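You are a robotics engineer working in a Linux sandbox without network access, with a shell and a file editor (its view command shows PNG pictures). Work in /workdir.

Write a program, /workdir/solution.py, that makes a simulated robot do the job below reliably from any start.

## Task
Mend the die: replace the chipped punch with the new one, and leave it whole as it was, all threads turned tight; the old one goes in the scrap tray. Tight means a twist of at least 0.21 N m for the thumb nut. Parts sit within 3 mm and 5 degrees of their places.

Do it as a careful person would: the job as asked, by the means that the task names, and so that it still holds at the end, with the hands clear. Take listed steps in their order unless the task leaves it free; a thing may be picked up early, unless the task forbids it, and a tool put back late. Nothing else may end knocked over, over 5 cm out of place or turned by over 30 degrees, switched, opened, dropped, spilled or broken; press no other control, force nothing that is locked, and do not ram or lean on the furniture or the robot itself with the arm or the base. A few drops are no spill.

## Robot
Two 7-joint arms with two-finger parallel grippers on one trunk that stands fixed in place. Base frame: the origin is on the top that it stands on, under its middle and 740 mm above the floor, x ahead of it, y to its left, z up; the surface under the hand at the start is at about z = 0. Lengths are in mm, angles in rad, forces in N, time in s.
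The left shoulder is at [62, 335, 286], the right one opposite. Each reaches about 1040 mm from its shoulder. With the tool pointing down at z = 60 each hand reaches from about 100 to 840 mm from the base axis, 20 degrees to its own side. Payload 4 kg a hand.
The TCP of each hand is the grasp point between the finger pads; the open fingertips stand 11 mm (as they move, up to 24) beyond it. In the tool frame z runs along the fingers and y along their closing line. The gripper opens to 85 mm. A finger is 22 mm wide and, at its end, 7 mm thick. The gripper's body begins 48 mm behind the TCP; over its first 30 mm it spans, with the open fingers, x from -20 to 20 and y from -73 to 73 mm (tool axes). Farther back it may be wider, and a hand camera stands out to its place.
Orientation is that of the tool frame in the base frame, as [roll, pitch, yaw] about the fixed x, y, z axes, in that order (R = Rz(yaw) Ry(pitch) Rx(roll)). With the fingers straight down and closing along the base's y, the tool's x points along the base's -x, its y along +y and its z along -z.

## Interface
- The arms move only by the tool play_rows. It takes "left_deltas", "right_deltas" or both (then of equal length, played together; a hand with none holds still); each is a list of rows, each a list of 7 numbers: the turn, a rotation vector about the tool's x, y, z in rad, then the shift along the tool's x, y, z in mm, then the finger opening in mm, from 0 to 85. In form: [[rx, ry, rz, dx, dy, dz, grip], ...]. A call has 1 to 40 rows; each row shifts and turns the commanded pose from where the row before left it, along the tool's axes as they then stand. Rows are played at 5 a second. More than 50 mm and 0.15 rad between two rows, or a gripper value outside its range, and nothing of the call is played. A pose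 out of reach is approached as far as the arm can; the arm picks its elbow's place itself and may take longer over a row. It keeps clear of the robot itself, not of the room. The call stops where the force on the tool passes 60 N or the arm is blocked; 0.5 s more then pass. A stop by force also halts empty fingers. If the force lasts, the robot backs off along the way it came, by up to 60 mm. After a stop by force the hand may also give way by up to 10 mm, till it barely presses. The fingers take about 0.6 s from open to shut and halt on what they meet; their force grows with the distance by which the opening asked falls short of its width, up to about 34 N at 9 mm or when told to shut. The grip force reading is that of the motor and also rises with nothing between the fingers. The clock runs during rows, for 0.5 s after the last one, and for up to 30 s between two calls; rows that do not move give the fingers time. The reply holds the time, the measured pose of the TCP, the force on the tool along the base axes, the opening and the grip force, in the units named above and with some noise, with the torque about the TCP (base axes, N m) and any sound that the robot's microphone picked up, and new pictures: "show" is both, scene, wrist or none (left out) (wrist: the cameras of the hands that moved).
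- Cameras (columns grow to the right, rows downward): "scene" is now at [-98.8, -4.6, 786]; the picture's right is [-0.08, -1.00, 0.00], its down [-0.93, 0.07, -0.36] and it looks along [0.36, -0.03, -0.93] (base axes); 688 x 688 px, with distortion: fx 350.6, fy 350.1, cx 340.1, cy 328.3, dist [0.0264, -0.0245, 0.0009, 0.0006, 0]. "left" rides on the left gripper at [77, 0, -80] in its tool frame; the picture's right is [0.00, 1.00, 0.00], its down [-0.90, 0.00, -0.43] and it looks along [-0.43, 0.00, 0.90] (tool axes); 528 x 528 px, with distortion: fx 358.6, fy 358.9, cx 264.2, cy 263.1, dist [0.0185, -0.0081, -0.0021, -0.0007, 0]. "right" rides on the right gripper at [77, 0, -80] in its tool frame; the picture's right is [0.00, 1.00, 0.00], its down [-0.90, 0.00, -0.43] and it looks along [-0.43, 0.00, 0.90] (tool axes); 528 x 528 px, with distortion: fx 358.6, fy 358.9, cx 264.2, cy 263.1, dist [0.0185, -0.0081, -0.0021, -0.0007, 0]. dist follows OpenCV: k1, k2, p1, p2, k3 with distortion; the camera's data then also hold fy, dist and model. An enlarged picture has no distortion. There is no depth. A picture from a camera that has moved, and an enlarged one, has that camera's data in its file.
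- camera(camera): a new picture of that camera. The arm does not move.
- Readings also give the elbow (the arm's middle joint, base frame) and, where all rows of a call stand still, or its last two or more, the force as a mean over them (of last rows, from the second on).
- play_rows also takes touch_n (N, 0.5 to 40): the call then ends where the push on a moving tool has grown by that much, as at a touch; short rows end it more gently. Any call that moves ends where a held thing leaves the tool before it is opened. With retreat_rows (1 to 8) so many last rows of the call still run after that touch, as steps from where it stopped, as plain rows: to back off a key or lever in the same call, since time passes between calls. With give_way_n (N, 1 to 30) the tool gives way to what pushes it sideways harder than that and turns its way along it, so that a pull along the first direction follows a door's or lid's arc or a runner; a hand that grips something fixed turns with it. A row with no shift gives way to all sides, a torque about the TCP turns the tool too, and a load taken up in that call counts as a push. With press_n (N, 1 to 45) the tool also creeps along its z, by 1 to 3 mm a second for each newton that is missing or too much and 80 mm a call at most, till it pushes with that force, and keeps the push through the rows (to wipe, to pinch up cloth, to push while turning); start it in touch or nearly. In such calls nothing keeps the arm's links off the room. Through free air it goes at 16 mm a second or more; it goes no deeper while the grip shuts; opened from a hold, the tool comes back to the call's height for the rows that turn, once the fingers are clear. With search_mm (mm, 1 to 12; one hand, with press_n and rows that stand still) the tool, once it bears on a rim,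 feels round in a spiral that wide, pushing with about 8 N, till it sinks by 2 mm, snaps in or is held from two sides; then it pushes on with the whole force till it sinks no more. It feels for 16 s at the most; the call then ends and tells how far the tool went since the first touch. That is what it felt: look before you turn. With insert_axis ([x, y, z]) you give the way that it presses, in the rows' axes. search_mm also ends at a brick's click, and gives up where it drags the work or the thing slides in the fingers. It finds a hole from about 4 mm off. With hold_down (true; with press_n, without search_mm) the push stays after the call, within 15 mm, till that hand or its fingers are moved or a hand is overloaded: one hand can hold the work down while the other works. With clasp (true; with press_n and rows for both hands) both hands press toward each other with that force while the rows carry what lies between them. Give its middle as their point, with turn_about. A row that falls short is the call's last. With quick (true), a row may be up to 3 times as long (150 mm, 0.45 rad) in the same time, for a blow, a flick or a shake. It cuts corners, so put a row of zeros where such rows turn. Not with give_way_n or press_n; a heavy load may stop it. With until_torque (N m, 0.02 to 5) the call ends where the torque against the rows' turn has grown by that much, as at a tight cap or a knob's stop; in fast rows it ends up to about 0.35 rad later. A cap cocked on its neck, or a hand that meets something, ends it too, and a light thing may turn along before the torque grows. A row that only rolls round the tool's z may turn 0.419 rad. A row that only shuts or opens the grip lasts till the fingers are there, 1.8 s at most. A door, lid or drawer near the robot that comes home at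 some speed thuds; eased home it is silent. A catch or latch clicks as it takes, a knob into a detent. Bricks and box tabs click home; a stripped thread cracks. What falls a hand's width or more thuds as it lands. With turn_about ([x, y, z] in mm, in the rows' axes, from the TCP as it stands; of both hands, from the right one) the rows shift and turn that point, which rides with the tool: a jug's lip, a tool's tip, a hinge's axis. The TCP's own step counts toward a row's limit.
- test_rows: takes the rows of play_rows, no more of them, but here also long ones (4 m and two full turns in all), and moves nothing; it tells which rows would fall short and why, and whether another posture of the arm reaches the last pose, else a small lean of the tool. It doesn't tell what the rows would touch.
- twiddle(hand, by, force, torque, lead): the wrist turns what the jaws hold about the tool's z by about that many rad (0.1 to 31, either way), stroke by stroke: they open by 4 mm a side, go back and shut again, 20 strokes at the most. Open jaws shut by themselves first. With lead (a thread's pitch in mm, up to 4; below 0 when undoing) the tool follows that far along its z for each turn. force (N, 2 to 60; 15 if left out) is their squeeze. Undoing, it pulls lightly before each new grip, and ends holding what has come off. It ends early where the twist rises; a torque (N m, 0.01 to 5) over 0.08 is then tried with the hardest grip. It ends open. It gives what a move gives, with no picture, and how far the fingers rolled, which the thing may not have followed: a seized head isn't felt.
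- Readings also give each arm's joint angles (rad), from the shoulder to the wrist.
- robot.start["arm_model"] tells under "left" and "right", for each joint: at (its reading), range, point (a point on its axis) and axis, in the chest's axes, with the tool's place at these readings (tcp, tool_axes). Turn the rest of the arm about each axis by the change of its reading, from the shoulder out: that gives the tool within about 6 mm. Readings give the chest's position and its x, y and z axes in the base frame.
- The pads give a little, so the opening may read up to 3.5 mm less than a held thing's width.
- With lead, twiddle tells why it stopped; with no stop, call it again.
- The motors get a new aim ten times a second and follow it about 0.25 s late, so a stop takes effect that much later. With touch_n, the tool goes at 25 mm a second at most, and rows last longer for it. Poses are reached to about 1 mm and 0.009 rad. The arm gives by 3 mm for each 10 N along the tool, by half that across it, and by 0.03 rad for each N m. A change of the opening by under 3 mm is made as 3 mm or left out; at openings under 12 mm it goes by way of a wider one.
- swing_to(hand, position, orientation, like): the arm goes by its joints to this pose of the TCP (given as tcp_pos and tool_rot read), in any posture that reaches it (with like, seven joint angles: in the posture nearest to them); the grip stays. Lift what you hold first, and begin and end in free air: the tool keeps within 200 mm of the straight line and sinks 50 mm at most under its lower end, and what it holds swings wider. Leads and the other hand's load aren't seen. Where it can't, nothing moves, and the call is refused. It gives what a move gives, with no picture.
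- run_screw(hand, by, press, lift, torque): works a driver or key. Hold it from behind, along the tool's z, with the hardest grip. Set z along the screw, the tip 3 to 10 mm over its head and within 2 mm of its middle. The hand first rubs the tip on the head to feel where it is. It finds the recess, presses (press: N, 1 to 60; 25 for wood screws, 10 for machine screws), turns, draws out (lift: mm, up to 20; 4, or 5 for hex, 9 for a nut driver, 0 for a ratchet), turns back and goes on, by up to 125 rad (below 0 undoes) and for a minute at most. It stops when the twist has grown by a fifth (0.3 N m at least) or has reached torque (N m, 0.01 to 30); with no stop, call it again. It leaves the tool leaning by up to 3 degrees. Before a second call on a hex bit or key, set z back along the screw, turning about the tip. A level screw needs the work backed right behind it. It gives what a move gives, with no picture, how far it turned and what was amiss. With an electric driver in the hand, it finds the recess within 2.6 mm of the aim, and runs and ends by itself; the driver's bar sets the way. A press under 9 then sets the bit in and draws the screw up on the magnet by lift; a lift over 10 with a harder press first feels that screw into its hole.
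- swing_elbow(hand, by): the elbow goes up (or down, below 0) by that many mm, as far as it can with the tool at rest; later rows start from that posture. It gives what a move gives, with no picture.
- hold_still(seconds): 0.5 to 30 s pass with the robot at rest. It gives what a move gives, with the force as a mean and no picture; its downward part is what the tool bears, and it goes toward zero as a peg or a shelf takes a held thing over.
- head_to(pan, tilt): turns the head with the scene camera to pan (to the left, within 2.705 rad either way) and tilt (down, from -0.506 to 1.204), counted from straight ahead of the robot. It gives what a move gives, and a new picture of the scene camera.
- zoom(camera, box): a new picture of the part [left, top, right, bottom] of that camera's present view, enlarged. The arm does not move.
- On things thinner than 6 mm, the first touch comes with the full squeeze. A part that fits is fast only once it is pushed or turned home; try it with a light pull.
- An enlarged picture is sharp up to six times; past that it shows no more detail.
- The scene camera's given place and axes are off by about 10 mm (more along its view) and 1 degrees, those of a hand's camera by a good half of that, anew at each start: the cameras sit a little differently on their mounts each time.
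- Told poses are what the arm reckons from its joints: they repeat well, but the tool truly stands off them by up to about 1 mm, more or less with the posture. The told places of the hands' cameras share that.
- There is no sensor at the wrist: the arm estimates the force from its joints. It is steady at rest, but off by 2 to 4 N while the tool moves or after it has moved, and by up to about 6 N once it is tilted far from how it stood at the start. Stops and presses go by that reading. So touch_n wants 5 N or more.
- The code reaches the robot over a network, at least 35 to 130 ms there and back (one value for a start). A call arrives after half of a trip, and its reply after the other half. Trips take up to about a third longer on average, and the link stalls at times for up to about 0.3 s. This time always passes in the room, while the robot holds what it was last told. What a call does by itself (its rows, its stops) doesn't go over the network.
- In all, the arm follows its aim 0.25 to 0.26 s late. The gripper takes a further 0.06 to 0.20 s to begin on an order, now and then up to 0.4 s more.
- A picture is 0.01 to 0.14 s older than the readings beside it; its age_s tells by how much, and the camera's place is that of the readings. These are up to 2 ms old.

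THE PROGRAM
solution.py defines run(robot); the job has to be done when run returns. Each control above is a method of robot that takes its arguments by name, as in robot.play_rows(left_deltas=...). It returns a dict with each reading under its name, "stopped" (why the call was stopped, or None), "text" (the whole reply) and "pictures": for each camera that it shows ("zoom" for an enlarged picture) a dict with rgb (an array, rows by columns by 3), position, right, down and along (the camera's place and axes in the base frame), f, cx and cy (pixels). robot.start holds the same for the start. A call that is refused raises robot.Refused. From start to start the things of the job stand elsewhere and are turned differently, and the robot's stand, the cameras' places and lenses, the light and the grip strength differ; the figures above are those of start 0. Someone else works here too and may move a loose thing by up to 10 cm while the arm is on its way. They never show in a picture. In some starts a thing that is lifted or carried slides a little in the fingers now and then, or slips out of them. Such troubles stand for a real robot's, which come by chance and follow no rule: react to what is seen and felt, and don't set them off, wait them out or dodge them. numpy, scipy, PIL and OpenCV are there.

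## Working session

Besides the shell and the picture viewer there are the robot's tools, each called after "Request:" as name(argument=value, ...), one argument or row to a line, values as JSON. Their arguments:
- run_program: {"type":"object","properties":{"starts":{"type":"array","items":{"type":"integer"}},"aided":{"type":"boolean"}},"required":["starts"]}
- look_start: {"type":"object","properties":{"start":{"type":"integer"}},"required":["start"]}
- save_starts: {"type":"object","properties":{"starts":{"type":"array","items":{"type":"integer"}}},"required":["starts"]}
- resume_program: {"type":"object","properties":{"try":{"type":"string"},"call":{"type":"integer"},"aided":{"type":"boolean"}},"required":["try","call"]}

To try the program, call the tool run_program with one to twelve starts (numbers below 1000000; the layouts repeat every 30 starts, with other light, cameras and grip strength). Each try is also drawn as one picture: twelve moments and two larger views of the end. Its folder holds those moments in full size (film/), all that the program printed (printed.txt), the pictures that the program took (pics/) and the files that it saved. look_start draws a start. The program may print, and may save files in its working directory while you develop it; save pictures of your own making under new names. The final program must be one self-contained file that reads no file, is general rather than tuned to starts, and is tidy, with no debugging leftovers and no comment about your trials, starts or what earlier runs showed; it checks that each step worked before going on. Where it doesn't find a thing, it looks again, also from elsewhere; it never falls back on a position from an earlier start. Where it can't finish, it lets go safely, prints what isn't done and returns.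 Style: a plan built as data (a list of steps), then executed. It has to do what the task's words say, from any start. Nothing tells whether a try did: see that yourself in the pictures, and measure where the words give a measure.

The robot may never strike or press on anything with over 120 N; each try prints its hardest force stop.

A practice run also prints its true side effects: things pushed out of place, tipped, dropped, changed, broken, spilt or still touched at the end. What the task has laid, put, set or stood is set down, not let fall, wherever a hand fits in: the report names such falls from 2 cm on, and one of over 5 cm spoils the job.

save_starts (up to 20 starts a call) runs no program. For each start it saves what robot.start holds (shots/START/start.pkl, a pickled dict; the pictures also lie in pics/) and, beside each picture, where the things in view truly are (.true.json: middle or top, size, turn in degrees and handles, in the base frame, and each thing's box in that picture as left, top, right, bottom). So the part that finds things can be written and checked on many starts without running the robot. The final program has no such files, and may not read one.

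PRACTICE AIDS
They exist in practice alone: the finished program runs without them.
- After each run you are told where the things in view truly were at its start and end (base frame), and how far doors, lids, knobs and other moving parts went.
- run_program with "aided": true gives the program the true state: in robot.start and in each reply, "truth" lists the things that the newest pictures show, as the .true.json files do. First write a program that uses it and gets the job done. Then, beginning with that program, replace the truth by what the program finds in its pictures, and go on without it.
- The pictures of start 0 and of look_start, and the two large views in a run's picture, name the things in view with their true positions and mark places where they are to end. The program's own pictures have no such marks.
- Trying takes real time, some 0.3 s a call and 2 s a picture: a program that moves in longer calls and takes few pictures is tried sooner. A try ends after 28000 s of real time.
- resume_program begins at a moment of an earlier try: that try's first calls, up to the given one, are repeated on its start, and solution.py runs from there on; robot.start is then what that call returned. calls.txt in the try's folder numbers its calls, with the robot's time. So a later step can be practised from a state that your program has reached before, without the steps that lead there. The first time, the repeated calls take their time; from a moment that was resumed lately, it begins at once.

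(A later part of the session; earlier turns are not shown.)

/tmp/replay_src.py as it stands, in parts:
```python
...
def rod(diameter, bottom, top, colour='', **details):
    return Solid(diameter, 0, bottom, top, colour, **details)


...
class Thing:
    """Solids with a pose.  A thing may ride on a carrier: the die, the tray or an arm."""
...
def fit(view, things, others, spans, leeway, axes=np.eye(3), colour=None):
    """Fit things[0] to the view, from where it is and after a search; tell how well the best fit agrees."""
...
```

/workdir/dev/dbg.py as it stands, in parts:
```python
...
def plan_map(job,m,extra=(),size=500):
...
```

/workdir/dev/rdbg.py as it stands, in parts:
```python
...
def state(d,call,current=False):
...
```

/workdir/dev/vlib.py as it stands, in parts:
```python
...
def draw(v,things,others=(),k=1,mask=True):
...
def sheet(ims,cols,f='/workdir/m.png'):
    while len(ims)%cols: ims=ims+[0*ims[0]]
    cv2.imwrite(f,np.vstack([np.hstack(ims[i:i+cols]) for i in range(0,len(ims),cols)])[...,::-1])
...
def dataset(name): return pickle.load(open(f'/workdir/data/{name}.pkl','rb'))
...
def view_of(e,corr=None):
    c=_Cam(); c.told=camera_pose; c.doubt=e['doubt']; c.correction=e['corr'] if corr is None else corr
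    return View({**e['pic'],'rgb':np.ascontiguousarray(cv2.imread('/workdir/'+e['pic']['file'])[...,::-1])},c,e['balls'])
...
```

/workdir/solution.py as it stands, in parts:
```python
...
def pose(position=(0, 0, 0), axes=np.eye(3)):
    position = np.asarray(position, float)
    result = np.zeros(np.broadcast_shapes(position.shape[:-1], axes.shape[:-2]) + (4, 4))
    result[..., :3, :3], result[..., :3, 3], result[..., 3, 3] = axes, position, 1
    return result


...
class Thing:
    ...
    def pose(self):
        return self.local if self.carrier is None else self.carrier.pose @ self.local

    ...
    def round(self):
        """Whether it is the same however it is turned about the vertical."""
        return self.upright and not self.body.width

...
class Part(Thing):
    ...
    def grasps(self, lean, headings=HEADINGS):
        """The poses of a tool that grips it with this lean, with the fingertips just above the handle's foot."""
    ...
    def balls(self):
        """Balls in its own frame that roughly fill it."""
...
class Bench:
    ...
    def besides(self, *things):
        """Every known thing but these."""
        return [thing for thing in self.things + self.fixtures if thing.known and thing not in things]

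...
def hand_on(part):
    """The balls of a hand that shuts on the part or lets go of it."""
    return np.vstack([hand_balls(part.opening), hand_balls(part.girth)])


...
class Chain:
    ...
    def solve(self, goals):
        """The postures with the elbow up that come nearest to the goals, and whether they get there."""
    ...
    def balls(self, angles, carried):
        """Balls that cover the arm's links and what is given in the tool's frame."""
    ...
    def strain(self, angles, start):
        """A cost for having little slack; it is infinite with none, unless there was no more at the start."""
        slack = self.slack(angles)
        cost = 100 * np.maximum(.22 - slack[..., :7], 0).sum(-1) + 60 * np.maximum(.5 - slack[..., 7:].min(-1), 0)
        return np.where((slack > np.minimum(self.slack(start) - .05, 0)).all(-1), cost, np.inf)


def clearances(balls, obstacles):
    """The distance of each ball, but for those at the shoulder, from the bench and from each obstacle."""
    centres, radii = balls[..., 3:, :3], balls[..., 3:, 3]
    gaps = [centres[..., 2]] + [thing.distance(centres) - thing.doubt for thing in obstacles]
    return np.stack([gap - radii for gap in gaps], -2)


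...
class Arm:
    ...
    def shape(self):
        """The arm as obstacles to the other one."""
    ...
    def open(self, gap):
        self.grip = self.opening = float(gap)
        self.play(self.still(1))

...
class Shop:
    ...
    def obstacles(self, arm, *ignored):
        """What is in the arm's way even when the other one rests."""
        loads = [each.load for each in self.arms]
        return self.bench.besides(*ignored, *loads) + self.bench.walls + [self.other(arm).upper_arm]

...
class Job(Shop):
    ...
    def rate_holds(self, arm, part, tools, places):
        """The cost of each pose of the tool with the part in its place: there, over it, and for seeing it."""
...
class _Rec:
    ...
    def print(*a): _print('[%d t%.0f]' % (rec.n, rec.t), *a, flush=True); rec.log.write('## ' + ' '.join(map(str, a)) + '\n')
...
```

View /workdir/m.png

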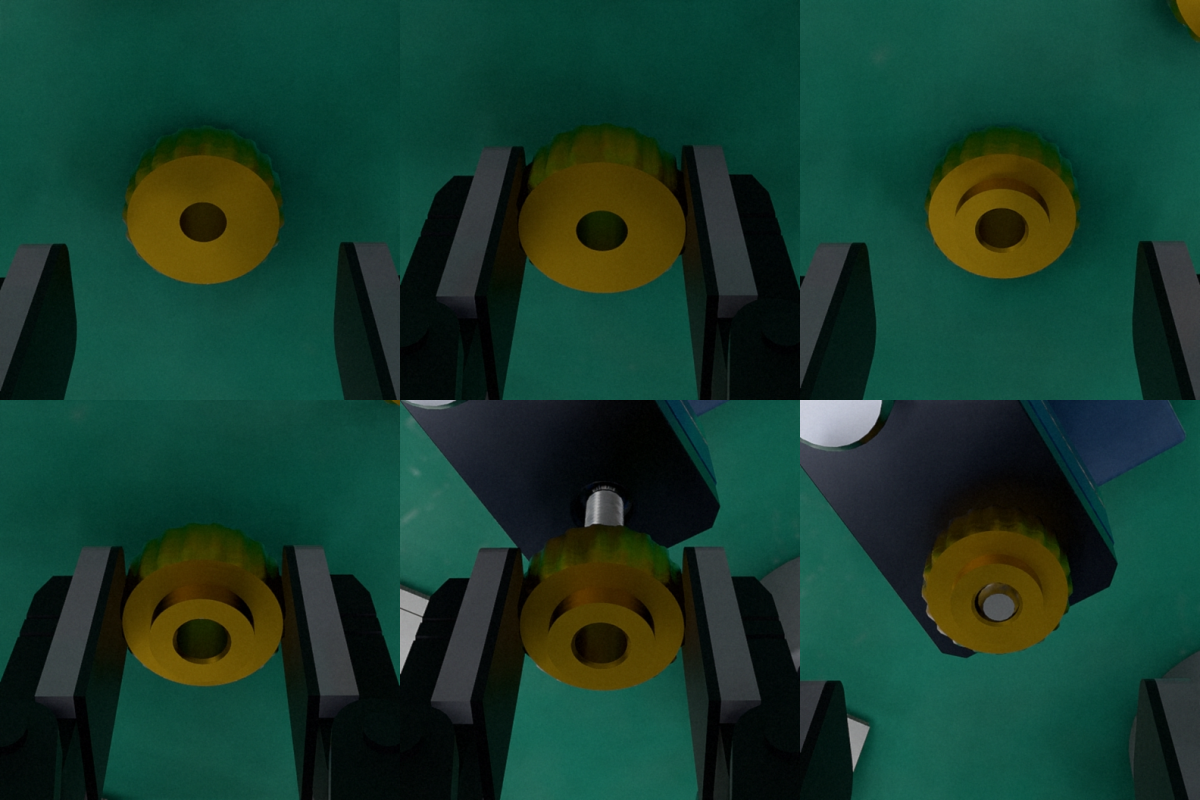

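```bash
cd /workdir && sed -n 260,341p src/a_base.py; cat src/b_vision.py
```

```text
    def upright(self):
        return self.pose[2, 2] > .7

    @property
    def breadth(self):
        return self.body.width or self.body.length

    @property
    def round(self):
        """Whether it is the same however it is turned about the vertical."""
        return self.upright and not self.body.width

    def hand_over(self, carrier):
        where, self.carrier = self.pose, carrier
        self.pose = where

    def lose(self):
        self.hand_over(None)
        self.found = False

    def distance(self, points, within=100):
        local = placed(inv(self.pose), points)
        near = (local ** 2).sum(-1) < (self.extent + within) ** 2
        result, local = np.full(near.shape, float(within)), local[near]
        result[near] = np.min([solid.distance(local) for solid in self.solids if solid.thick], axis=0)
        return result

    def hides(self, points, eye):
        back = inv(self.pose)
        points, eye = placed(back, points), placed(back, eye[None])[0]
        return np.any([solid.crosses(points, eye) for solid in self.solids if solid.thick], axis=0)


class Part(Thing):
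    """A thing that the hands move.

    Its seat is where it comes to rest when it is put on the die, in the die's frame, and its entry
    is how far above that it is still clear of the die.  Its handle is the solid by which it is gripped.
    """

    def __init__(self, name, solids, seat, entry, postures=(UPRIGHT,), handle=0):
        super().__init__(name, solids, postures=postures)
        self.seat, self.entry, self.handle = pose(seat), entry, solids[handle]
        self.girth = self.handle.width or self.handle.length
        self.opening = self.girth + 13

    @property
    def handle_height(self):
        return self.handle.top - self.handle.bottom if self.upright else self.girth

    def grasps(self, lean, headings=HEADINGS):
        """The poses of a tool that grips it with this lean, with the fingertips just above the handle's foot."""
        if self.body.width:
            headings = heading(self.pose) + np.array([0, np.pi])
        elif not self.upright:
            headings = bearing(self.pose[:3, 2]) + np.array([-np.pi / 2, np.pi / 2])
        depth, sine = .39 * (self.handle_height if self.upright else 14), np.sin(lean)
        depth = min(depth, (depth - (11 - 10 * abs(sine)) * abs(sine)) / np.cos(lean))
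        middle = placed(self.pose, self.handle.middle[None])[0]
        return pose(middle, pointing(headings, lean)) @ pose((10 * sine, 0, depth - fingertip(self.girth)))

    def grasp_like(self, tool, lean=0.):
        """Its grasp with this lean whose heading is nearest to that of the tool."""
        grasps = self.grasps(lean, heading(tool)[None])
        return grasps[np.argmin(np.abs(wrapped(heading(grasps) - heading(tool))))]

    def turnings(self, where):
        """The poses that are as good as this one."""
        return where @ spun(HEADINGS) if where[2, 2] > .7 and not self.body.width else where[None]

    def balls(self):
        """Balls in its own frame that roughly fill it."""
        if self.body.width:
            return np.array([(x, y, 9, 11) for x in np.linspace(-60, 60, 7) for y in (-13, 13)])
        if self.body.flanks:
            return np.array([(0, 0, z, 6) for z in (6, 17, 28, 38)])
        return np.column_stack([8 * circle(0)[::4] + 7.5 * UP, np.full(5, 7.5)])


def fingertip(gap):
    """How far the fingertips stand beyond the TCP at this opening."""
    return np.interp(gap, [0, 14, 30, 44, 60, 85], [24.3, 24.4, 23.8, 22.2, 19.3, 11])


# -------------------------------------------------------------------------------------- vision

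ROOM = (-400, 800), (-800, 800)         # the ranges of x and y in which things are looked for
COLOURS = ('mat', 'other', 'gold', 'red', 'blue', 'dark', 'black', 'steel', 'white')
COARSE, FINE = (3, 2, 1.2, .8, .8), (1.2, .8, .8)       # how far edges are looked for, round by round


def colour_bits(rgb):
    """For each pixel, one bit for each of COLOURS that it may pass for."""
    hue, sat, val = cv2.split(cv2.cvtColor(rgb / 255, cv2.COLOR_RGB2HSV))
    green = (hue > 125) & (hue < 185) & (sat > .35) & (val > .08)
    bluish = (hue > 185) & (hue < 290)
    tests = dict(mat=green, other=~green,
                 gold=(hue > 25) & (hue < 65) & (sat > np.minimum(.34, 1.2 - val)) & (val > .15),
                 red=((hue > 335) | (hue < 18)) & (sat > .45) & (val > .12),
                 blue=(hue > 190) & (hue < 235) & (sat > np.minimum(.68, 1.35 - val)) & (val > .12),
                 dark=(sat < .35) & (val < .62) | bluish & (sat > .2) | ~green & (val < .15),
                 steel=sat < .35, white=(sat < .34) & (val > .45))
    tests['black'] = tests['dark'] & ~tests['blue']
    return sum(tests[name].astype(np.uint16) << bit for bit, name in enumerate(COLOURS))


def camera_pose(picture):
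    axes = np.column_stack([picture['right'], picture['down'], picture['along']])
    return pose(picture['position'], turn(turn_of(axes)))


class Camera:
    """One of the robot's cameras, with what is known of the error in its told place."""

    def __init__(self, name, picture, doubt, arm=None):
        self.name, self.doubt, self.arm = name, doubt, arm
        self.focus, self.middle = picture['f'], np.array([picture['cx'], picture['cy']])
        self.size = len(picture['rgb'])
        self.mount = inv(arm.pose) @ camera_pose(picture) if arm else camera_pose(picture)
        self.correction, self.calibrated = np.eye(4), False

    @property
    def pose(self):
        return (self.arm.pose @ self.mount if self.arm else self.mount) @ self.correction

    def told(self, picture):
        """The told pose for a picture.  On a hand, the place is reckoned from the tool's, so that the two agree."""
        told = camera_pose(picture)
        return pose((self.arm.pose @ self.mount)[:3, 3], told[:3, :3]) if self.arm else told

    def box(self, point, radius):
        """The part of the picture that shows a ball round this point."""
        x, y, depth = placed(inv(self.pose), point[None])[0]
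        half = np.clip(radius * self.focus / max(depth, 1), self.size / 12, self.size / 2)
        middle = np.clip(self.middle + self.focus * np.array([x, y]) / max(depth, 1), half, self.size - half)
        corner = (middle - half).astype(int)
        return [*corner.tolist(), *(corner + int(2 * half)).tolist()]

    def adopt(self, view, doubt):
        """Take over the error that was found in the place of this view."""
        self.correction, self.doubt, self.calibrated = inv(view.told) @ view.pose, doubt, True
        view.doubt = doubt


class View:
    """An undistorted picture, the place of its camera, and which of its pixels the robot leaves clear."""

    def __init__(self, picture, camera, balls):
        self.told, self.doubt = camera.told(picture), camera.doubt
        self.pose = self.told @ camera.correction
        self.focus, self.middle = picture['f'], np.array([picture['cx'], picture['cy']])
        self.rgb = cv2.GaussianBlur(picture['rgb'].astype(np.float32), (0, 0), .8)
        self.bits = colour_bits(self.rgb)
        self.clear = self.clear_of(balls)

    def clear_of(self, balls):
        height, width = self.bits.shape
        pixels = grid(np.arange(1.5, height, 4), np.arange(1.5, width, 4))[:, ::-1]
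        rays = unit(np.column_stack([(pixels - self.middle) / self.focus, np.ones(len(pixels))]))
        centres = placed(inv(self.pose), balls[:, :3])
        tangents = (centres ** 2).sum(-1) - balls[:, 3] ** 2
        ahead = (tangents > 400) & (centres[:, 2] > 0)
        missed = (rays @ centres[ahead].T < np.sqrt(tangents[ahead])).all(-1)
        clear = cv2.resize(missed.reshape(len(np.arange(1.5, height, 4)), -1).astype(np.uint8), (width, height)) > 0
        clear[:2] = clear[-2:] = clear[:, :2] = clear[:, -2:] = False
        return clear

    @property
    def eye(self):
        return self.pose[:3, 3]

    def project(self, points):
        local = placed(inv(self.pose), points)
        return local[..., :2] * (self.focus / np.maximum(local[..., 2:], 1)) + self.middle

    def pixel_size(self, point):
        return max((point - self.eye) @ self.pose[:3, 2], 20) / self.focus

    def lookup(self, points):
        """The pixels that show these points, as an index, and whether those are in clear view."""
        pixels = np.clip(self.project(points) + .5, 0, np.array(self.bits.shape[::-1]) - 1).astype(int)
        index = pixels[..., 1], pixels[..., 0]
        return index, self.clear[index]

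    def shows(self, points, colour):
        index, clear = self.lookup(points)
        return clear & (self.bits[index] >> COLOURS.index(colour) & 1 > 0)

    def sees(self, points, things=()):
        """Whether each point is in the picture with neither the robot nor a thing before it."""
        seen = self.lookup(points)[1]
        for thing in things:
            if seen.any():
                seen[seen] = ~thing.hides(points[seen], self.eye)
        return seen


@dataclass
class Marks:
    """Points on the edges of things, with normals that point outward, square to the line of sight."""
    points: np.ndarray
    normals: np.ndarray
    colours: np.ndarray

    @classmethod
    def of(cls, things, eye):
        found = [(np.zeros((0, 3)), np.zeros((0, 3)), np.zeros(0, int))]
        for thing in things:
            local_eye = placed(inv(thing.pose), eye[None])[0]
            for solid in (solid for solid in thing.solids if solid.colour or solid.flanks):
                for points, tangents, inner, colour in solid.contours(local_eye):
                    normals = unit(np.cross(tangents, points - local_eye))
                    normals *= np.sign((normals * (points - inner)).sum(-1, keepdims=True))
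                    if colour:
                        found.append((placed(thing.pose, points), normals @ thing.pose[:3, :3].T,
                                      np.full(len(points), COLOURS.index(colour))))
        return cls(*map(np.concatenate, zip(*found)))

    def __getitem__(self, chosen):
        return Marks(self.points[chosen], self.normals[chosen], self.colours[chosen])

    def __len__(self):
        return len(self.points)

    def seen_in(self, view, things):
        return self[view.sees(self.points + .5 * self.normals + 1.5 * unit(view.eye - self.points), things)]

    def contrast(self, view, motions, reach):
        """For each motion of the marks, how well they lie on edges with their colour inside."""
        scores = []
        for some in np.array_split(motions, 1 + len(motions) * len(self) // 100000):
            inner, seen = view.lookup(placed(some, self.points - reach * self.normals))
            outer, seen_too = view.lookup(placed(some, self.points + reach * self.normals))
            colour = (view.bits[inner] >> self.colours & 1) * (1 - (view.bits[outer] >> self.colours & 1))
            step = np.minimum(np.abs(view.rgb[inner] - view.rgb[outer]).sum(-1) / 60, 1)
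            scores.append(((colour + step) * (seen & seen_too)).mean(-1))
        return np.concatenate(scores)

    def offsets(self, view, reach):
        """How far along its normal the picture has an edge near each mark, and how clear that is."""
        pixel = view.pixel_size(self.points.mean(0))
        reach, spacing = max(reach, 2 * pixel), max(reach / 16, pixel / 2)
        steps = np.arange(-round(reach / spacing) - 2, round(reach / spacing) + 3) * spacing
        pixels = view.project(self.points[:, None] + steps[:, None] * self.normals[:, None])
        profile = cv2.remap(view.rgb, pixels.astype(np.float32), None, cv2.INTER_LINEAR, None, cv2.BORDER_REPLICATE)
        slope, steps = norm(profile[:, 2:] - profile[:, :-2], axis=-1) * pixel / spacing, steps[1:-1]
        before, middle, after = slope[:, :-2], slope[:, 1:-1], slope[:, 2:]
        merit = np.sqrt(middle) * (middle >= before) * (middle > after) * np.exp(-(steps[1:-1] / reach) ** 2)
        best = np.arange(len(self)), merit.argmax(-1)
        shift = (after - before)[best] / np.maximum(2 * (2 * middle - before - after)[best], 1e-6)
        clearness = np.clip((middle[best] - 3) / 12, 0, 1) * (merit[best] > 0)
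        return steps[1:-1][best[1]] + np.clip(shift, -.5, .5) * spacing, clearness


def leverage(marks, frame):
    """How far each mark moves along its normal for each of the six ways in which frame may move."""
    normals = marks.normals @ frame[:3, :3]
    return np.hstack([normals, np.cross(placed(inv(frame), marks.points), normals)])


def search(view, things, others, frame, spans):
    """Move things[0], with the rest riding on it, to its best match within spans in the axes of frame."""
    marks = Marks.of(things, view.eye).seen_in(view, things + others)
    if len(marks) < 12:
        return
    marks = marks[::1 + len(marks) // 160]
    arm = norm(marks.points - frame[:3, 3], axis=-1).mean()
    step = max(1.2, view.pixel_size(frame[:3, 3]), max(spans[:3]) / 9)
    counts = np.ceil(np.multiply(spans, [1, 1, 1, arm, arm, arm]) / step).astype(int)
    changes = grid(*(np.linspace(-span, span, 2 * count + 1) for span, count in zip(spans, counts)))
    motions = nudge(frame, changes)
    remoteness = norm(changes / np.maximum(spans, 1e-9), axis=-1)
    things[0].pose = motions[np.argmax(marks.contrast(view, motions, step) - .03 * remoteness)] @ things[0].pose


def settle(views, things, others, frame, leeway, reaches, camera_leeway=np.zeros(6)):
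    """Fit the pose of things[0], and with camera_leeway that of the views, to the edges in the views."""
    leeway = np.maximum(np.r_[leeway, camera_leeway], 1e-6)
    total = np.zeros(12)
    for reach in reaches:
        rows, misses, weights, scales = [], [], [], []
        for view in views:
            marks = Marks.of(things, view.eye).seen_in(view, things + others)
            if len(marks):
                miss, clearness = marks.offsets(view, reach)
                rows.append(np.hstack([leverage(marks, frame), -leverage(marks, view.pose)]))
                misses.append(miss)
                weights.append(clearness)
                scales.append(np.full(len(marks), max(reach / 3, view.pixel_size(frame[:3, 3]) / 2)))
        if not rows:
            break
        rows, misses, weights, scales = map(np.concatenate, (rows, misses, weights, scales))
        change = np.zeros(12)
        for _ in range(6):
            trust = weights / (scales ** 2 + (misses - rows @ change) ** 2) / 8
            change = np.linalg.solve((rows.T * trust) @ rows + np.diag(leeway ** -2.),
                                     (rows.T * trust) @ misses - total / leeway ** 2)
        total += change
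        motion, step = nudge(frame, change[:6]), nudge(np.eye(4), change[6:])
        things[0].pose, frame = motion @ things[0].pose, motion @ frame
        for view in views:
            view.pose = view.pose @ step


def colouring(view, things, others, colour=None):
    """The share of the things' upper faces in view that shows their own colour, or this one."""
    shown = [[]]
    for thing, solid in ((thing, solid) for thing in things for solid in thing.solids if solid.colour):
        points = placed(thing.pose, solid.patch(thing.pose[2, :3]))
        seen = view.sees(points + unit(view.eye - points), things + others)
        own = 'other' if solid.colour == 'steel' else solid.colour      # steel mirrors whatever is over it
        shown.append(view.shows(points[seen], colour or own))
    return np.concatenate(shown).sum() / max(sum(map(len, shown)), 3)


def agreement(view, things, others, colour=None):
    """How well the view bears out the things where they are thought to be, from 0 to 1.

    Edges are judged for each direction in the picture by itself, and the worst one counts.
    """
    marks = Marks.of(things, view.eye).seen_in(view, things + others)
    if len(marks) < 16:
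        return 0
    slack = max(.6 + things[0].extent / 120, view.doubt / 6, view.pixel_size(marks.points.mean(0)))
    miss, clearness = marks.offsets(view, 1.5 * slack)
    weights = (marks.normals @ view.pose[:3, :3] @ circle(0)[:10].T) ** 4
    shares = ((np.abs(miss) < slack) & (clearness > .2)) @ weights / np.maximum(weights.sum(0), 2)
    return shares.min() * colouring(view, things, others, colour)


def fit(view, things, others, spans, leeway, axes=np.eye(3), colour=None):
    """Fit things[0] to the view, from where it is and after a search; tell how well the best fit agrees."""
    thing, before, fits = things[0], things[0].local, []
    for odds, reaches, searching in ((1, COARSE, False), (.95, FINE, False), (.85, COARSE, True)):
        thing.local = before
        if searching:
            search(view, things, others, pose(thing.centre, axes), spans)
        settle([view], [thing], things[1:] + others, pose(thing.centre, axes), leeway, reaches)
        score = agreement(view, things, others, colour)
        fits.append((odds * score, score, thing.local))
    _, score, thing.local = max(fits, key=lambda each: each[0])
    return score


def exposure(view, thing, others):
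    """The share of a thing's main outline that the view has a free sight of."""
    outline = Marks.of([Thing(thing.name, thing.solids[:1], thing.pose)], view.eye)
    outline = outline[outline.colours == COLOURS.index(thing.body.colour)]
    return len(outline.seen_in(view, [thing] + others)) / max(len(outline), 1)


def sightings(view, things, others, posture, top, count=6, least=.25):
    """The likeliest poses of things[0] in this posture, anywhere on the bench's top."""
    thing, above = things[0], 2000 * UP
    thing.pose = posture
    marks = Marks.of(things, above)
    marks = marks[~np.any([each.hides(marks.points + .5 * marks.normals + 1.5 * UP, above) for each in things], 0)]
    marks = marks[::1 + len(marks) // 100]
    middle = thing.centre + thing.upright * (thing.body.top - thing.body.bottom) / 2 * UP
    step = np.clip(thing.breadth / 12, 2, 14)
    cells = grid(*(np.arange(low, high, step) for low, high in ROOM), middle[2:])
    cells = cells[~view.shows(cells, 'mat')]
    if thing.breadth < 40:
        cells = cells[view.sees(cells, others)]
    ring = cells[:, None] + .33 * thing.breadth * circle(0)[::2]
    cells = cells[view.shows(ring, thing.body.colour).mean(-1) > .35]
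    reach = norm(marks.points[:, :2] - middle[:2], axis=-1).max()
    period = 1e-9 if thing.round else np.pi if thing.upright else 2 * np.pi
    turns = spun(np.arange(0, period, 1.5 * step / reach)) @ pose(-middle)
    foot = marks.points[marks.points[:, 2] < marks.points[:, 2].min() + 15]
    cells = cells[top.distance(cells) < thing.extent / 3]
    motions, scores = np.zeros((0, 4, 4)), np.zeros(0)
    for some in np.array_split(cells, 1 + len(cells) * len(turns) // 20000):
        more = (pose(some)[:, None] @ turns).reshape(-1, 4, 4)
        more = more[(top.distance(placed(more, foot[::1 + len(foot) // 6])) < -15).mean(-1) > .6]
        motions, scores = np.concatenate([motions, more]), np.append(scores, marks[::5].contrast(view, more, step))
        best = np.argsort(-scores)[:4000]
        motions, scores = motions[best], scores[best]
    scores, places, found = marks.contrast(view, motions, step), placed(motions, middle[None])[:, 0], []
    while len(found) < count and scores.max(initial=0) > least:
        found.append(motions[scores.argmax()] @ posture)
        scores[norm(places - places[scores.argmax()], axis=-1) < min(thing.breadth / 2, 60)] = 0
    return found
```

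```bash
cd /workdir && export OMP_NUM_THREADS=1 OPENBLAS_NUM_THREADS=1; cat > dev/q2.py <<'E'
exec(open('/workdir/dev/rdbg.py').read())
m,job,rb,fr=state('023_start196',361)
b=job.bench; p=b.old_punch
for t in b.besides(): print(t.name,t.pose[:3,3],'z',t.pose[:3,2],'doubt',t.doubt,'carrier',getattr(t.carrier,'name',None))
for arm in job.arms:
    obs=job.obstacles(arm,p); names=['bench']+[t.name for t in obs]
    for lean in m.LEANS:
        g=p.grasps(lean); q,ok=arm.chain.solve(g); out=[]
        c=job.rate_holds(arm,p,g,np.broadcast_to(p.pose,g.shape))
        for i in range(len(g)):
            if not ok[i]: out.append('-'); continue
            gaps=m.clearances(arm.chain.balls(q[i],m.hand_on(p)),obs).min(-1)
            out.append('S' if np.isinf(arm.chain.strain(q[i],arm.angles)) else ','.join('%s%.0f'%(names[k][:6],gaps[k]) for k in np.flatnonzero(gaps<0)) if gaps.min()<0 else 'ok%.0f'%c[i])
        print(arm.name,round(np.degrees(lean)),' | '.join(out))
im=m.plan_map(job,None)[...,::-1]
R=rb.R
z=[cv2.resize(cv2.imread(R[n][2]['pictures']['zoom']['file']),(im.shape[0],)*2) for n in range(353,362) if R[n][0]=='zoom']
cv2.imwrite('m.png',np.hstack([im,z[-1]]))
E
python dev/q2.py; tail -40 runs/022_start173/solution.py | head -5; grep -n "def run" -A25 runs/022_start173/solution.py | cut -c1-160 | head -70
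```

```text
halt 361   no hold brings the chipped punch there
die [ 174.29 -187.21   -0.  ] z [ 0. -0.  1.] doubt 1 carrier None
leaflet [ 462.9  -109.04  132.5 ] z [-0.5  -0.7   0.51] doubt 10 carrier None
scrap tray [ 434.15 -521.96   -0.  ] z [-0.  0.  1.] doubt 1 carrier None
rack [ 415.99 -376.08   -0.  ] z [ 0. -0.  1.] doubt 1 carrier None
first nut [ 300.43 -240.05    0.  ] z [ 0. -0.  1.] doubt 1 carrier None
second nut [180.49 -77.63   0.  ] z [-0. -0.  1.] doubt 1 carrier None
shank plate [ 381.11 -220.01    0.  ] z [-0. -0.  1.] doubt 1 carrier None
backing plate [  -0.68 -118.66    0.  ] z [-0. -0.  1.] doubt 1 carrier None
chipped punch [ 332.79 -216.36    2.5 ] z [ 0.66 -0.74  0.13] doubt 1 carrier None
new punch [ 310.77 -420.58   -0.  ] z [-0.  0.  1.] doubt 1 carrier None
mast [0. 0. 0.] z [0. 0. 1.] doubt 3 carrier None
pole [  5.   0. 102.] z [-0.25  0.    0.97] doubt 5 carrier None
column [  60. -330.    0.] z [0. 0. 1.] doubt 3 carrier None
column [ 60. 330.   0.] z [0. 0. 1.] doubt 3 carrier None
right 0 S | S
right 15 S | shank -8
right -15 shank -8 | S
right 30 S | shank -7
right -30 shank -7 | S
right 45 S | shank -7
right -45 shank -7 | die-6,shank -7
right 60 S | shank -7
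right -60 bench-22,rack-6,shank -7 | bench-22,die-13,shank -7
left 0 shank -9 | shank -9
left 15 shank -8 | S
left -15 S | shank -8
left 30 S | -
left -30 - | S
left 45 S | -
left -45 - | S
left 60 S | -
left -60 - | S
def run(robot):
    def yaw():
        r = robot.zoom(camera='right', box=[0, 0, 528, 528])
        print([(t['centre'], t['yaw']) for t in r['truth'] if t['name'] == 'thumb nut'])
    yaw()
1:def run(robot):
2-    def yaw():
3-        r = robot.zoom(camera='right', box=[0, 0, 528, 528])
4-        print([(t['centre'], t['yaw']) for t in r['truth'] if t['name'] == 'thumb nut'])
5-    yaw()
6-    for torque in (.21, .3, .5):
7-        r = robot.twiddle(hand='right', by=1.0, force=15, torque=torque, lead=1.25)
8-        print(torque, r['stopped'], '|', [l for l in r['text'].splitlines() if not l.startswith(('left_', 'right_', 'chest', 'head'))])
9-        yaw()
```

View /workdir/m.png

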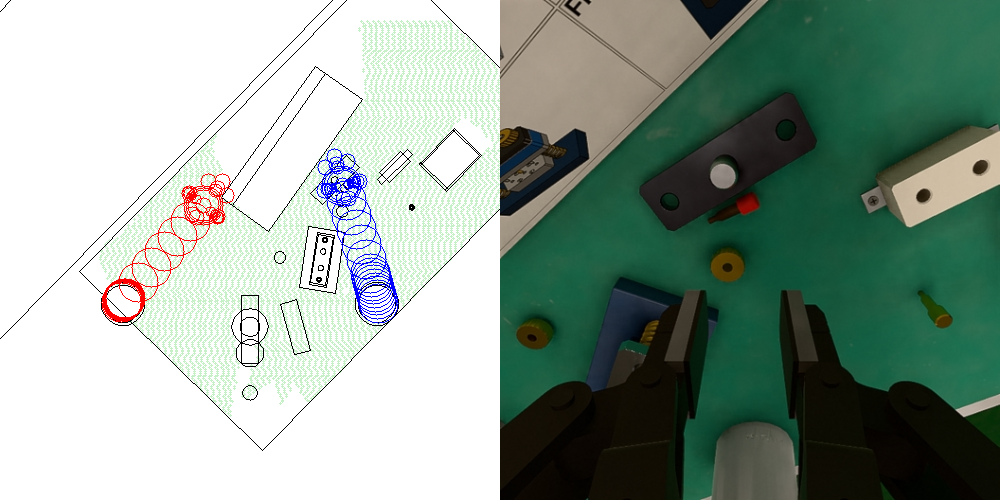

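```bash
cd /workdir && export OMP_NUM_THREADS=1 OPENBLAS_NUM_THREADS=1; cat dev/ed.py; cat dev/build.sh; cat dev/tail.py 2>/dev/null | head -60; cat dev/harvest.py; ls data | head; cat dev/t8.py
```

```text
def sub(f,a,b,n=1):
    s=open(f).read(); assert s.count(a)==n,(f,a,s.count(a)); open(f,'w').write(s.replace(a,b))
def cut(f,a,b,new):
    s=open(f).read(); assert s.count(a)==1,(a,s.count(a)); i=s.index(a); j=s.index(b,i); open(f,'w').write(s[:i]+new+s[j:])
Z,V,B,A,S,J=['/workdir/src/'+x+'.py' for x in('a_base','b_vision','c_bench','d_arm','e_shop','f_job')]
#!/bin/sh
cd /workdir
if [ "$1" = final ]; then cat src/[a-z]_*.py > solution.py; else cat src/[a-z]_*.py dev/rec_tail.py > solution.py; fi
python3 -m py_compile solution.py && wc -l solution.py
"""harvest the views of a run with the beliefs before and after each: data/<run>.pkl"""
exec(open('/workdir/dev/replay.py').read())
def snap(b):
    return dict(things={t.name:dict(pose=t.pose.copy(),known=t.known,doubt=t.doubt,carrier=None if t.carrier is None else t.carrier.name) for t in b.things},
        top=None if b.top is None else(b.top.body.length,b.top.body.width,b.top.pose),walls=[w.pose for w in b.walls],columns=[f.pose[:3,3] for f in b.fixtures[2:4]])
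for d in sys.argv[1:]:
    m,rb=load(d); m.print=lambda *a:None; out=[]
    def v(r,shop,cam,*a):
        fn=[]; f=sys._getframe(2); who=f.f_locals.get('thing',f.f_locals.get('part',f.f_locals.get('die')))
        while f and f.f_code.co_name!='perform': fn.append(f.f_code.co_name); f=f.f_back
        p=rb.R[rb.n][2]['pictures']['zoom']
        out.append(dict(n=rb.n,who=who and who.name,cam=cam.name,pic=p,corr=cam.correction.copy(),doubt=cam.doubt,balls=np.vstack([x.balls() for x in shop.arms]),fn='<'.join(fn),before=snap(shop.bench),truth=rb.truth,tool=cam.arm.pose if cam.arm else None))
    wrap(m.Shop,'view',v)
    c=m.Link.call
    def call(s,*a,**k):
        if out and 'after' not in out[-1]: out[-1]['after']=snap(rb.job.bench)
        return c(s,*a,**k)
    m.Link.call=call
    play(m,rb); out[-1].setdefault('after',snap(rb.job.bench))
    pickle.dump(out,open('/workdir/data/'+os.path.basename(d)+'.pkl','wb')); print(d,len(out))
012_start0.pkl
012_start1.pkl
012_start4.pkl
014_start1.pkl
014_start14.pkl
014_start19.pkl
014_start2.pkl
014_start23.pkl
014_start4.pkl
016_start33.pkl
"""usage: t8.py least runs... : scores and errors of locate / check_hold views with the present code"""
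exec(open('/workdir/dev/vlib.py').read())
import collections, multiprocessing as mp
NAME={'die':'die base','new punch':'punch','first nut':'thumb nut','second nut':'thumb nut'}
MID={'die':57,'new punch':22,'chipped punch':22,'first nut':7.5,'second nut':7.5,'shank plate':18.3,'backing plate':9,'scrap tray':13}
def err(t,truth):
    c=[x for x in truth if x['name']==NAME.get(t.name,t.name) and 'centre' in x]
    if not c or t.name not in MID: return None
    p=t.pose[:3,3]+MID[t.name]*t.pose[:3,2]; x=min(c,key=lambda x:norm(p-x['centre']))
    return norm(p[:2]-x['centre'][:2]),p[2]-x['centre'][2],np.degrees(np.arccos(min(1,t.pose[2,2])))-x['tilt']
def one(run):
    out=[]
    for e in dataset(run):
        fn=e['fn'].split('<')[0]
        if e['cam']=='scene' or not e['who'] or fn not in('locate','check_hold') or e['doubt']>2: continue
        if fn=='locate' and 'strokes' in e['fn'] and e['n']%3: continue
        b=bench_of(e['before']); v=view_of(e); t=b[e['who']]; g=b.group(t); o=b.besides(*g); e0=err(t,e['truth'])
        if e0 is None or e0[0]>8+t.doubt: continue
        if fn=='check_hold': col='other'; sc=fit(v,[t],o,[6,0,8,0,.2,0],[2,1.5,1.5,.01,.04,.01],e['tool'][:3,:3],col)
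        else: col=None; sc=b.match(t,v,6+max(v.doubt,t.doubt))
        er=err(t,e['truth']); c=colouring(v,g,o,col); im=None
        if sc<float(sys.argv[1]) or er[0]>2.6 or abs(er[1])>2.6 or abs(er[2])>3.5:
            im=cv2.resize(draw(v,g,o),(380,380))
            cv2.putText(im,'%s %d %s'%(run[-2:],e['n'],t.name),(5,16),0,.5,(255,255,0),1); cv2.putText(im,'%.2f c%.2f e%.1f %.1f %.0f'%(sc,c,*er),(5,34),0,.5,(255,255,0),1)
        out.append((fn,t.name.replace('first ','').replace('second ',''),sc,c,er,im))
    return out
R=sum(mp.Pool(2).map(one,sys.argv[2:],1),[]); S=collections.defaultdict(list)
for r in R: S[r[:2]].append((r[2],r[3],r[4][0],abs(r[4][1]),abs(r[4][2])))
for k,x in sorted(S.items()):
    x=np.array(x); print('%-28s%4d'%(' '.join(k),len(x)),'score',np.percentile(x[:,0],[0,2,50]),'col',np.percentile(x[:,1],[0,2,50]),'xy',np.percentile(x[:,2],[50,98,100]),'z',np.percentile(x[:,3],[50,100]),'tilt',np.percentile(x[:,4],[50,100]))
ims=[r[5] for r in R if r[5] is not None]; print(len(ims))
if ims: sheet(ims[::1+len(ims)//21][:20],5)
```

```bash
cd /workdir && export OMP_NUM_THREADS=1 OPENBLAS_NUM_THREADS=1; cat dev/rec_tail.py; cat dev/vlib.py; (timeout 560 python dev/harvest.py runs/023_start197 runs/023_start189 &  timeout 560 python dev/harvest.py runs/023_start196 runs/023_start185; wait)
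```

```text
# ---- DEV RECORDER
import pickle as _pk, time as _time, traceback as _tb, sys as _sys
class _Rec:
    def __init__(s, robot):
        s.r, s.Refused, s.start = robot, robot.Refused, robot.start
        s.f = open('rec.pkl', 'wb'); s.log = open('log.txt', 'w'); s.n = 0; s.t = 0; s.t0 = _time.time()
        s.dump('start', {}, robot.start)
    def dump(s, name, k, r):
        if isinstance(r, dict):
            r = dict(r); r['pictures'] = {c: {**p, 'rgb': (p['rgb'].shape, int(p['rgb'].sum()))} for c, p in r.get('pictures', {}).items()}
        _pk.dump((name, k, r), s.f); s.f.flush()
    def __getattr__(s, name):
        def call(**k):
            s.n += 1; fr = _sys._getframe(2); st = []
            while fr and fr.f_code.co_name != 'perform': st.append(fr.f_code.co_name); fr = fr.f_back
            try: r = getattr(s.r, name)(**k)
            except s.Refused as e:
                s.dump(name, k, str(e)); s.log.write('%d %s REFUSED %s\n' % (s.n, name, e)); raise
            s.dump(name, k, r); s.t = r.get('t', s.t)
            h = k.get('hand') or next((x[:-7] for x in k if x.endswith('_deltas')), None); x = ''
            if h and h + '_tcp_pos' in r:
                x = '%s %s rot %s F %s tz %s gap %s gf %s' % (h[0], *(np.round(r[h + '_' + w], 2).tolist() for w in ('tcp_pos', 'tool_rot', 'contact_force')), r[h + '_ft_torque'][2], r[h + '_finger_gap'], r[h + '_grip_force'])
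            if name == 'test_rows': x = r['text'][:150]
            if name == 'zoom': x = '%s %s' % (k['camera'], k['box'])
            snd = ' '.join(l for l in r['text'].splitlines() if 'sound' in l or 'heard' in l)
            s.log.write('%d t%.1f R%.0f %s [%s] %s %s %s\n' % (s.n, s.t, _time.time() - s.t0, name, '<'.join(st[:4]), x, r['stopped'] or '', snd)); s.log.flush()
            return r
        return call
_run, _print = run, print
def run(robot):
    global print
    rec = _Rec(robot)
    def print(*a): _print('[%d t%.0f]' % (rec.n, rec.t), *a, flush=True); rec.log.write('## ' + ' '.join(map(str, a)) + '\n')
    _run(rec)
import os,sys,pickle,time,json,glob,linecache,numpy as np,cv2
src=''.join(open(f).read() for f in sorted(glob.glob('/workdir/src/[a-z]_*.py')))
open('/tmp/cat_src.py','w').write(src)
exec(compile(src,'/tmp/cat_src.py','exec'))
np.set_printoptions(precision=2,suppress=True,linewidth=200)
def undist(p):
    if 'dist' not in p: return p
    K=np.array([[p['f'],0,p['cx']],[0,p['fy'],p['cy']],[0,0,1]]); K2=K.copy(); K2[1,1]=p['f']
    q={k:v for k,v in p.items() if k not in('dist','fy')}; q['rgb']=cv2.undistort(p['rgb'],K,np.array(p['dist']),None,K2); return q
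def start_of(s): return pickle.load(open(f'/workdir/shots/{s%30}/start.pkl','rb'))
def truth_of(s):
    T={}
    for c in('scene','left','right'):
        for t in json.load(open(f'/workdir/shots/{s%30}/pics/000_{c}.true.json'))['things']: T.setdefault(t['name'],t)
    return T
def draw(v,things,others=(),k=1,mask=True):
    im=np.ascontiguousarray(cv2.resize(v.rgb,None,fx=k,fy=k,interpolation=cv2.INTER_CUBIC).clip(0,255).astype(np.uint8))
    if mask:
        c=cv2.resize(v.clear.astype(np.uint8),None,fx=k,fy=k,interpolation=cv2.INTER_NEAREST)
        im[cv2.morphologyEx(c,cv2.MORPH_GRADIENT,np.ones((2,2)))>0]=(0,255,255)
    things=list(things)
    if things:
      m=Marks.of(things,v.eye).seen_in(v,things+list(others))
      if len(m):
        miss,cl=m.offsets(v,1.5); sl=max(.6,v.pixel_size(m.points.mean(0)))
        for p,e,c in zip(v.project(m.points),miss,cl):
            cv2.circle(im,tuple(np.int32(((p+.5)*k-.5)*16)),16,(255,0,255) if abs(e)<sl and c>.2 else (255,255,255),-1,cv2.LINE_AA,4)
    return im
def sheet(ims,cols,f='/workdir/m.png'):
    while len(ims)%cols: ims=ims+[0*ims[0]]
    cv2.imwrite(f,np.vstack([np.hstack(ims[i:i+cols]) for i in range(0,len(ims),cols)])[...,::-1])
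def flat(x,y,yaw=0,z=0): return pose((x,y,z),turn(yaw*UP))
def show(T): return '%7.2f %7.2f %6.2f yaw %7.2f tilt %.2f'%(*T[:3,3],np.degrees(heading(T)-np.pi/2),np.degrees(np.arccos(min(1,T[2,2]))))
def dataset(name): return pickle.load(open(f'/workdir/data/{name}.pkl','rb'))
class _Cam: pass
def view_of(e,corr=None):
    c=_Cam(); c.told=camera_pose; c.doubt=e['doubt']; c.correction=e['corr'] if corr is None else corr
    return View({**e['pic'],'rgb':np.ascontiguousarray(cv2.imread('/workdir/'+e['pic']['file'])[...,::-1])},c,e['balls'])
def bench_of(S):
    b=Bench(S['columns'])
    for t in b.things:
        s=S['things'][t.name]; t.carrier=None; t.local=s['pose'].copy(); t.found=s['known']; t.doubt=s['doubt']
    for t in b.things:
        c=S['things'][t.name]['carrier']
        if c in('left','right'):
            h=_Cam(); h.known=True; h.pose=np.eye(4); h.name=c; t.hand_over(h)
        elif c: t.hand_over(b[c]); t.found=True
    if S['top']: b.top=Thing('mat',(Solid(*S['top'][:2],-400,400),),S['top'][2])
    return b
runs/023_start197 142
runs/023_start189 145
```

```bash
cd /workdir && export OMP_NUM_THREADS=1 OPENBLAS_NUM_THREADS=1; cat > dev/q3.py <<'E'
exec(open('/workdir/dev/vlib.py').read())
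D={e['n']:e for e in dataset('023_start197')}
ims=[]
for n in (588,593,595):
    e=D[n]; v=view_of(e); w=D[595]['after']['things']['first nut']['pose']; w=D[596]['after']['things']['first nut']['pose']
    for h,d,hole in [(11,18,10.5),(10,18,10.5),(11,17,10),(12,18,10.5)]:
        t=Thing('n',(rod(30,0,h,'gold',bevel=.9),rod(d,h,15,'gold',holes=((0,hole),))),pose(w[:3,3]*(1,1,0)))
        sc=fit(v,[t],[],[6,6,0,0,0,0],[3,3,0,0,0,0])
        print(n,h,d,hole,round(sc,2),t.pose[:3,3])
        if n==595 or h==11 and d==18: ims.append(cv2.resize(draw(v,[t],k=2),(500,500)))
sheet(ims,3)
E
python dev/q3.py
```

```text
588 11 18 10.5 0.86 [ 321.87 -172.75   -0.  ]
588 10 18 10.5 0.85 [ 321.75 -172.51    0.  ]
588 11 17 10 0.85 [ 321.88 -172.77    0.  ]
588 12 18 10.5 0.84 [ 321.96 -172.94   -0.  ]
593 11 18 10.5 0.84 [ 321.67 -172.3    -0.  ]
593 10 18 10.5 0.81 [ 321.68 -172.04    0.  ]
593 11 17 10 0.82 [ 321.67 -172.32    0.  ]
593 12 18 10.5 0.85 [ 321.66 -172.51   -0.  ]
595 11 18 10.5 0.8 [ 321.82 -171.36    0.  ]
595 10 18 10.5 0.81 [ 321.84 -170.87    0.  ]
595 11 17 10 0.8 [ 321.81 -171.39    0.  ]
595 12 18 10.5 0.81 [ 321.81 -171.81    0.  ]
```

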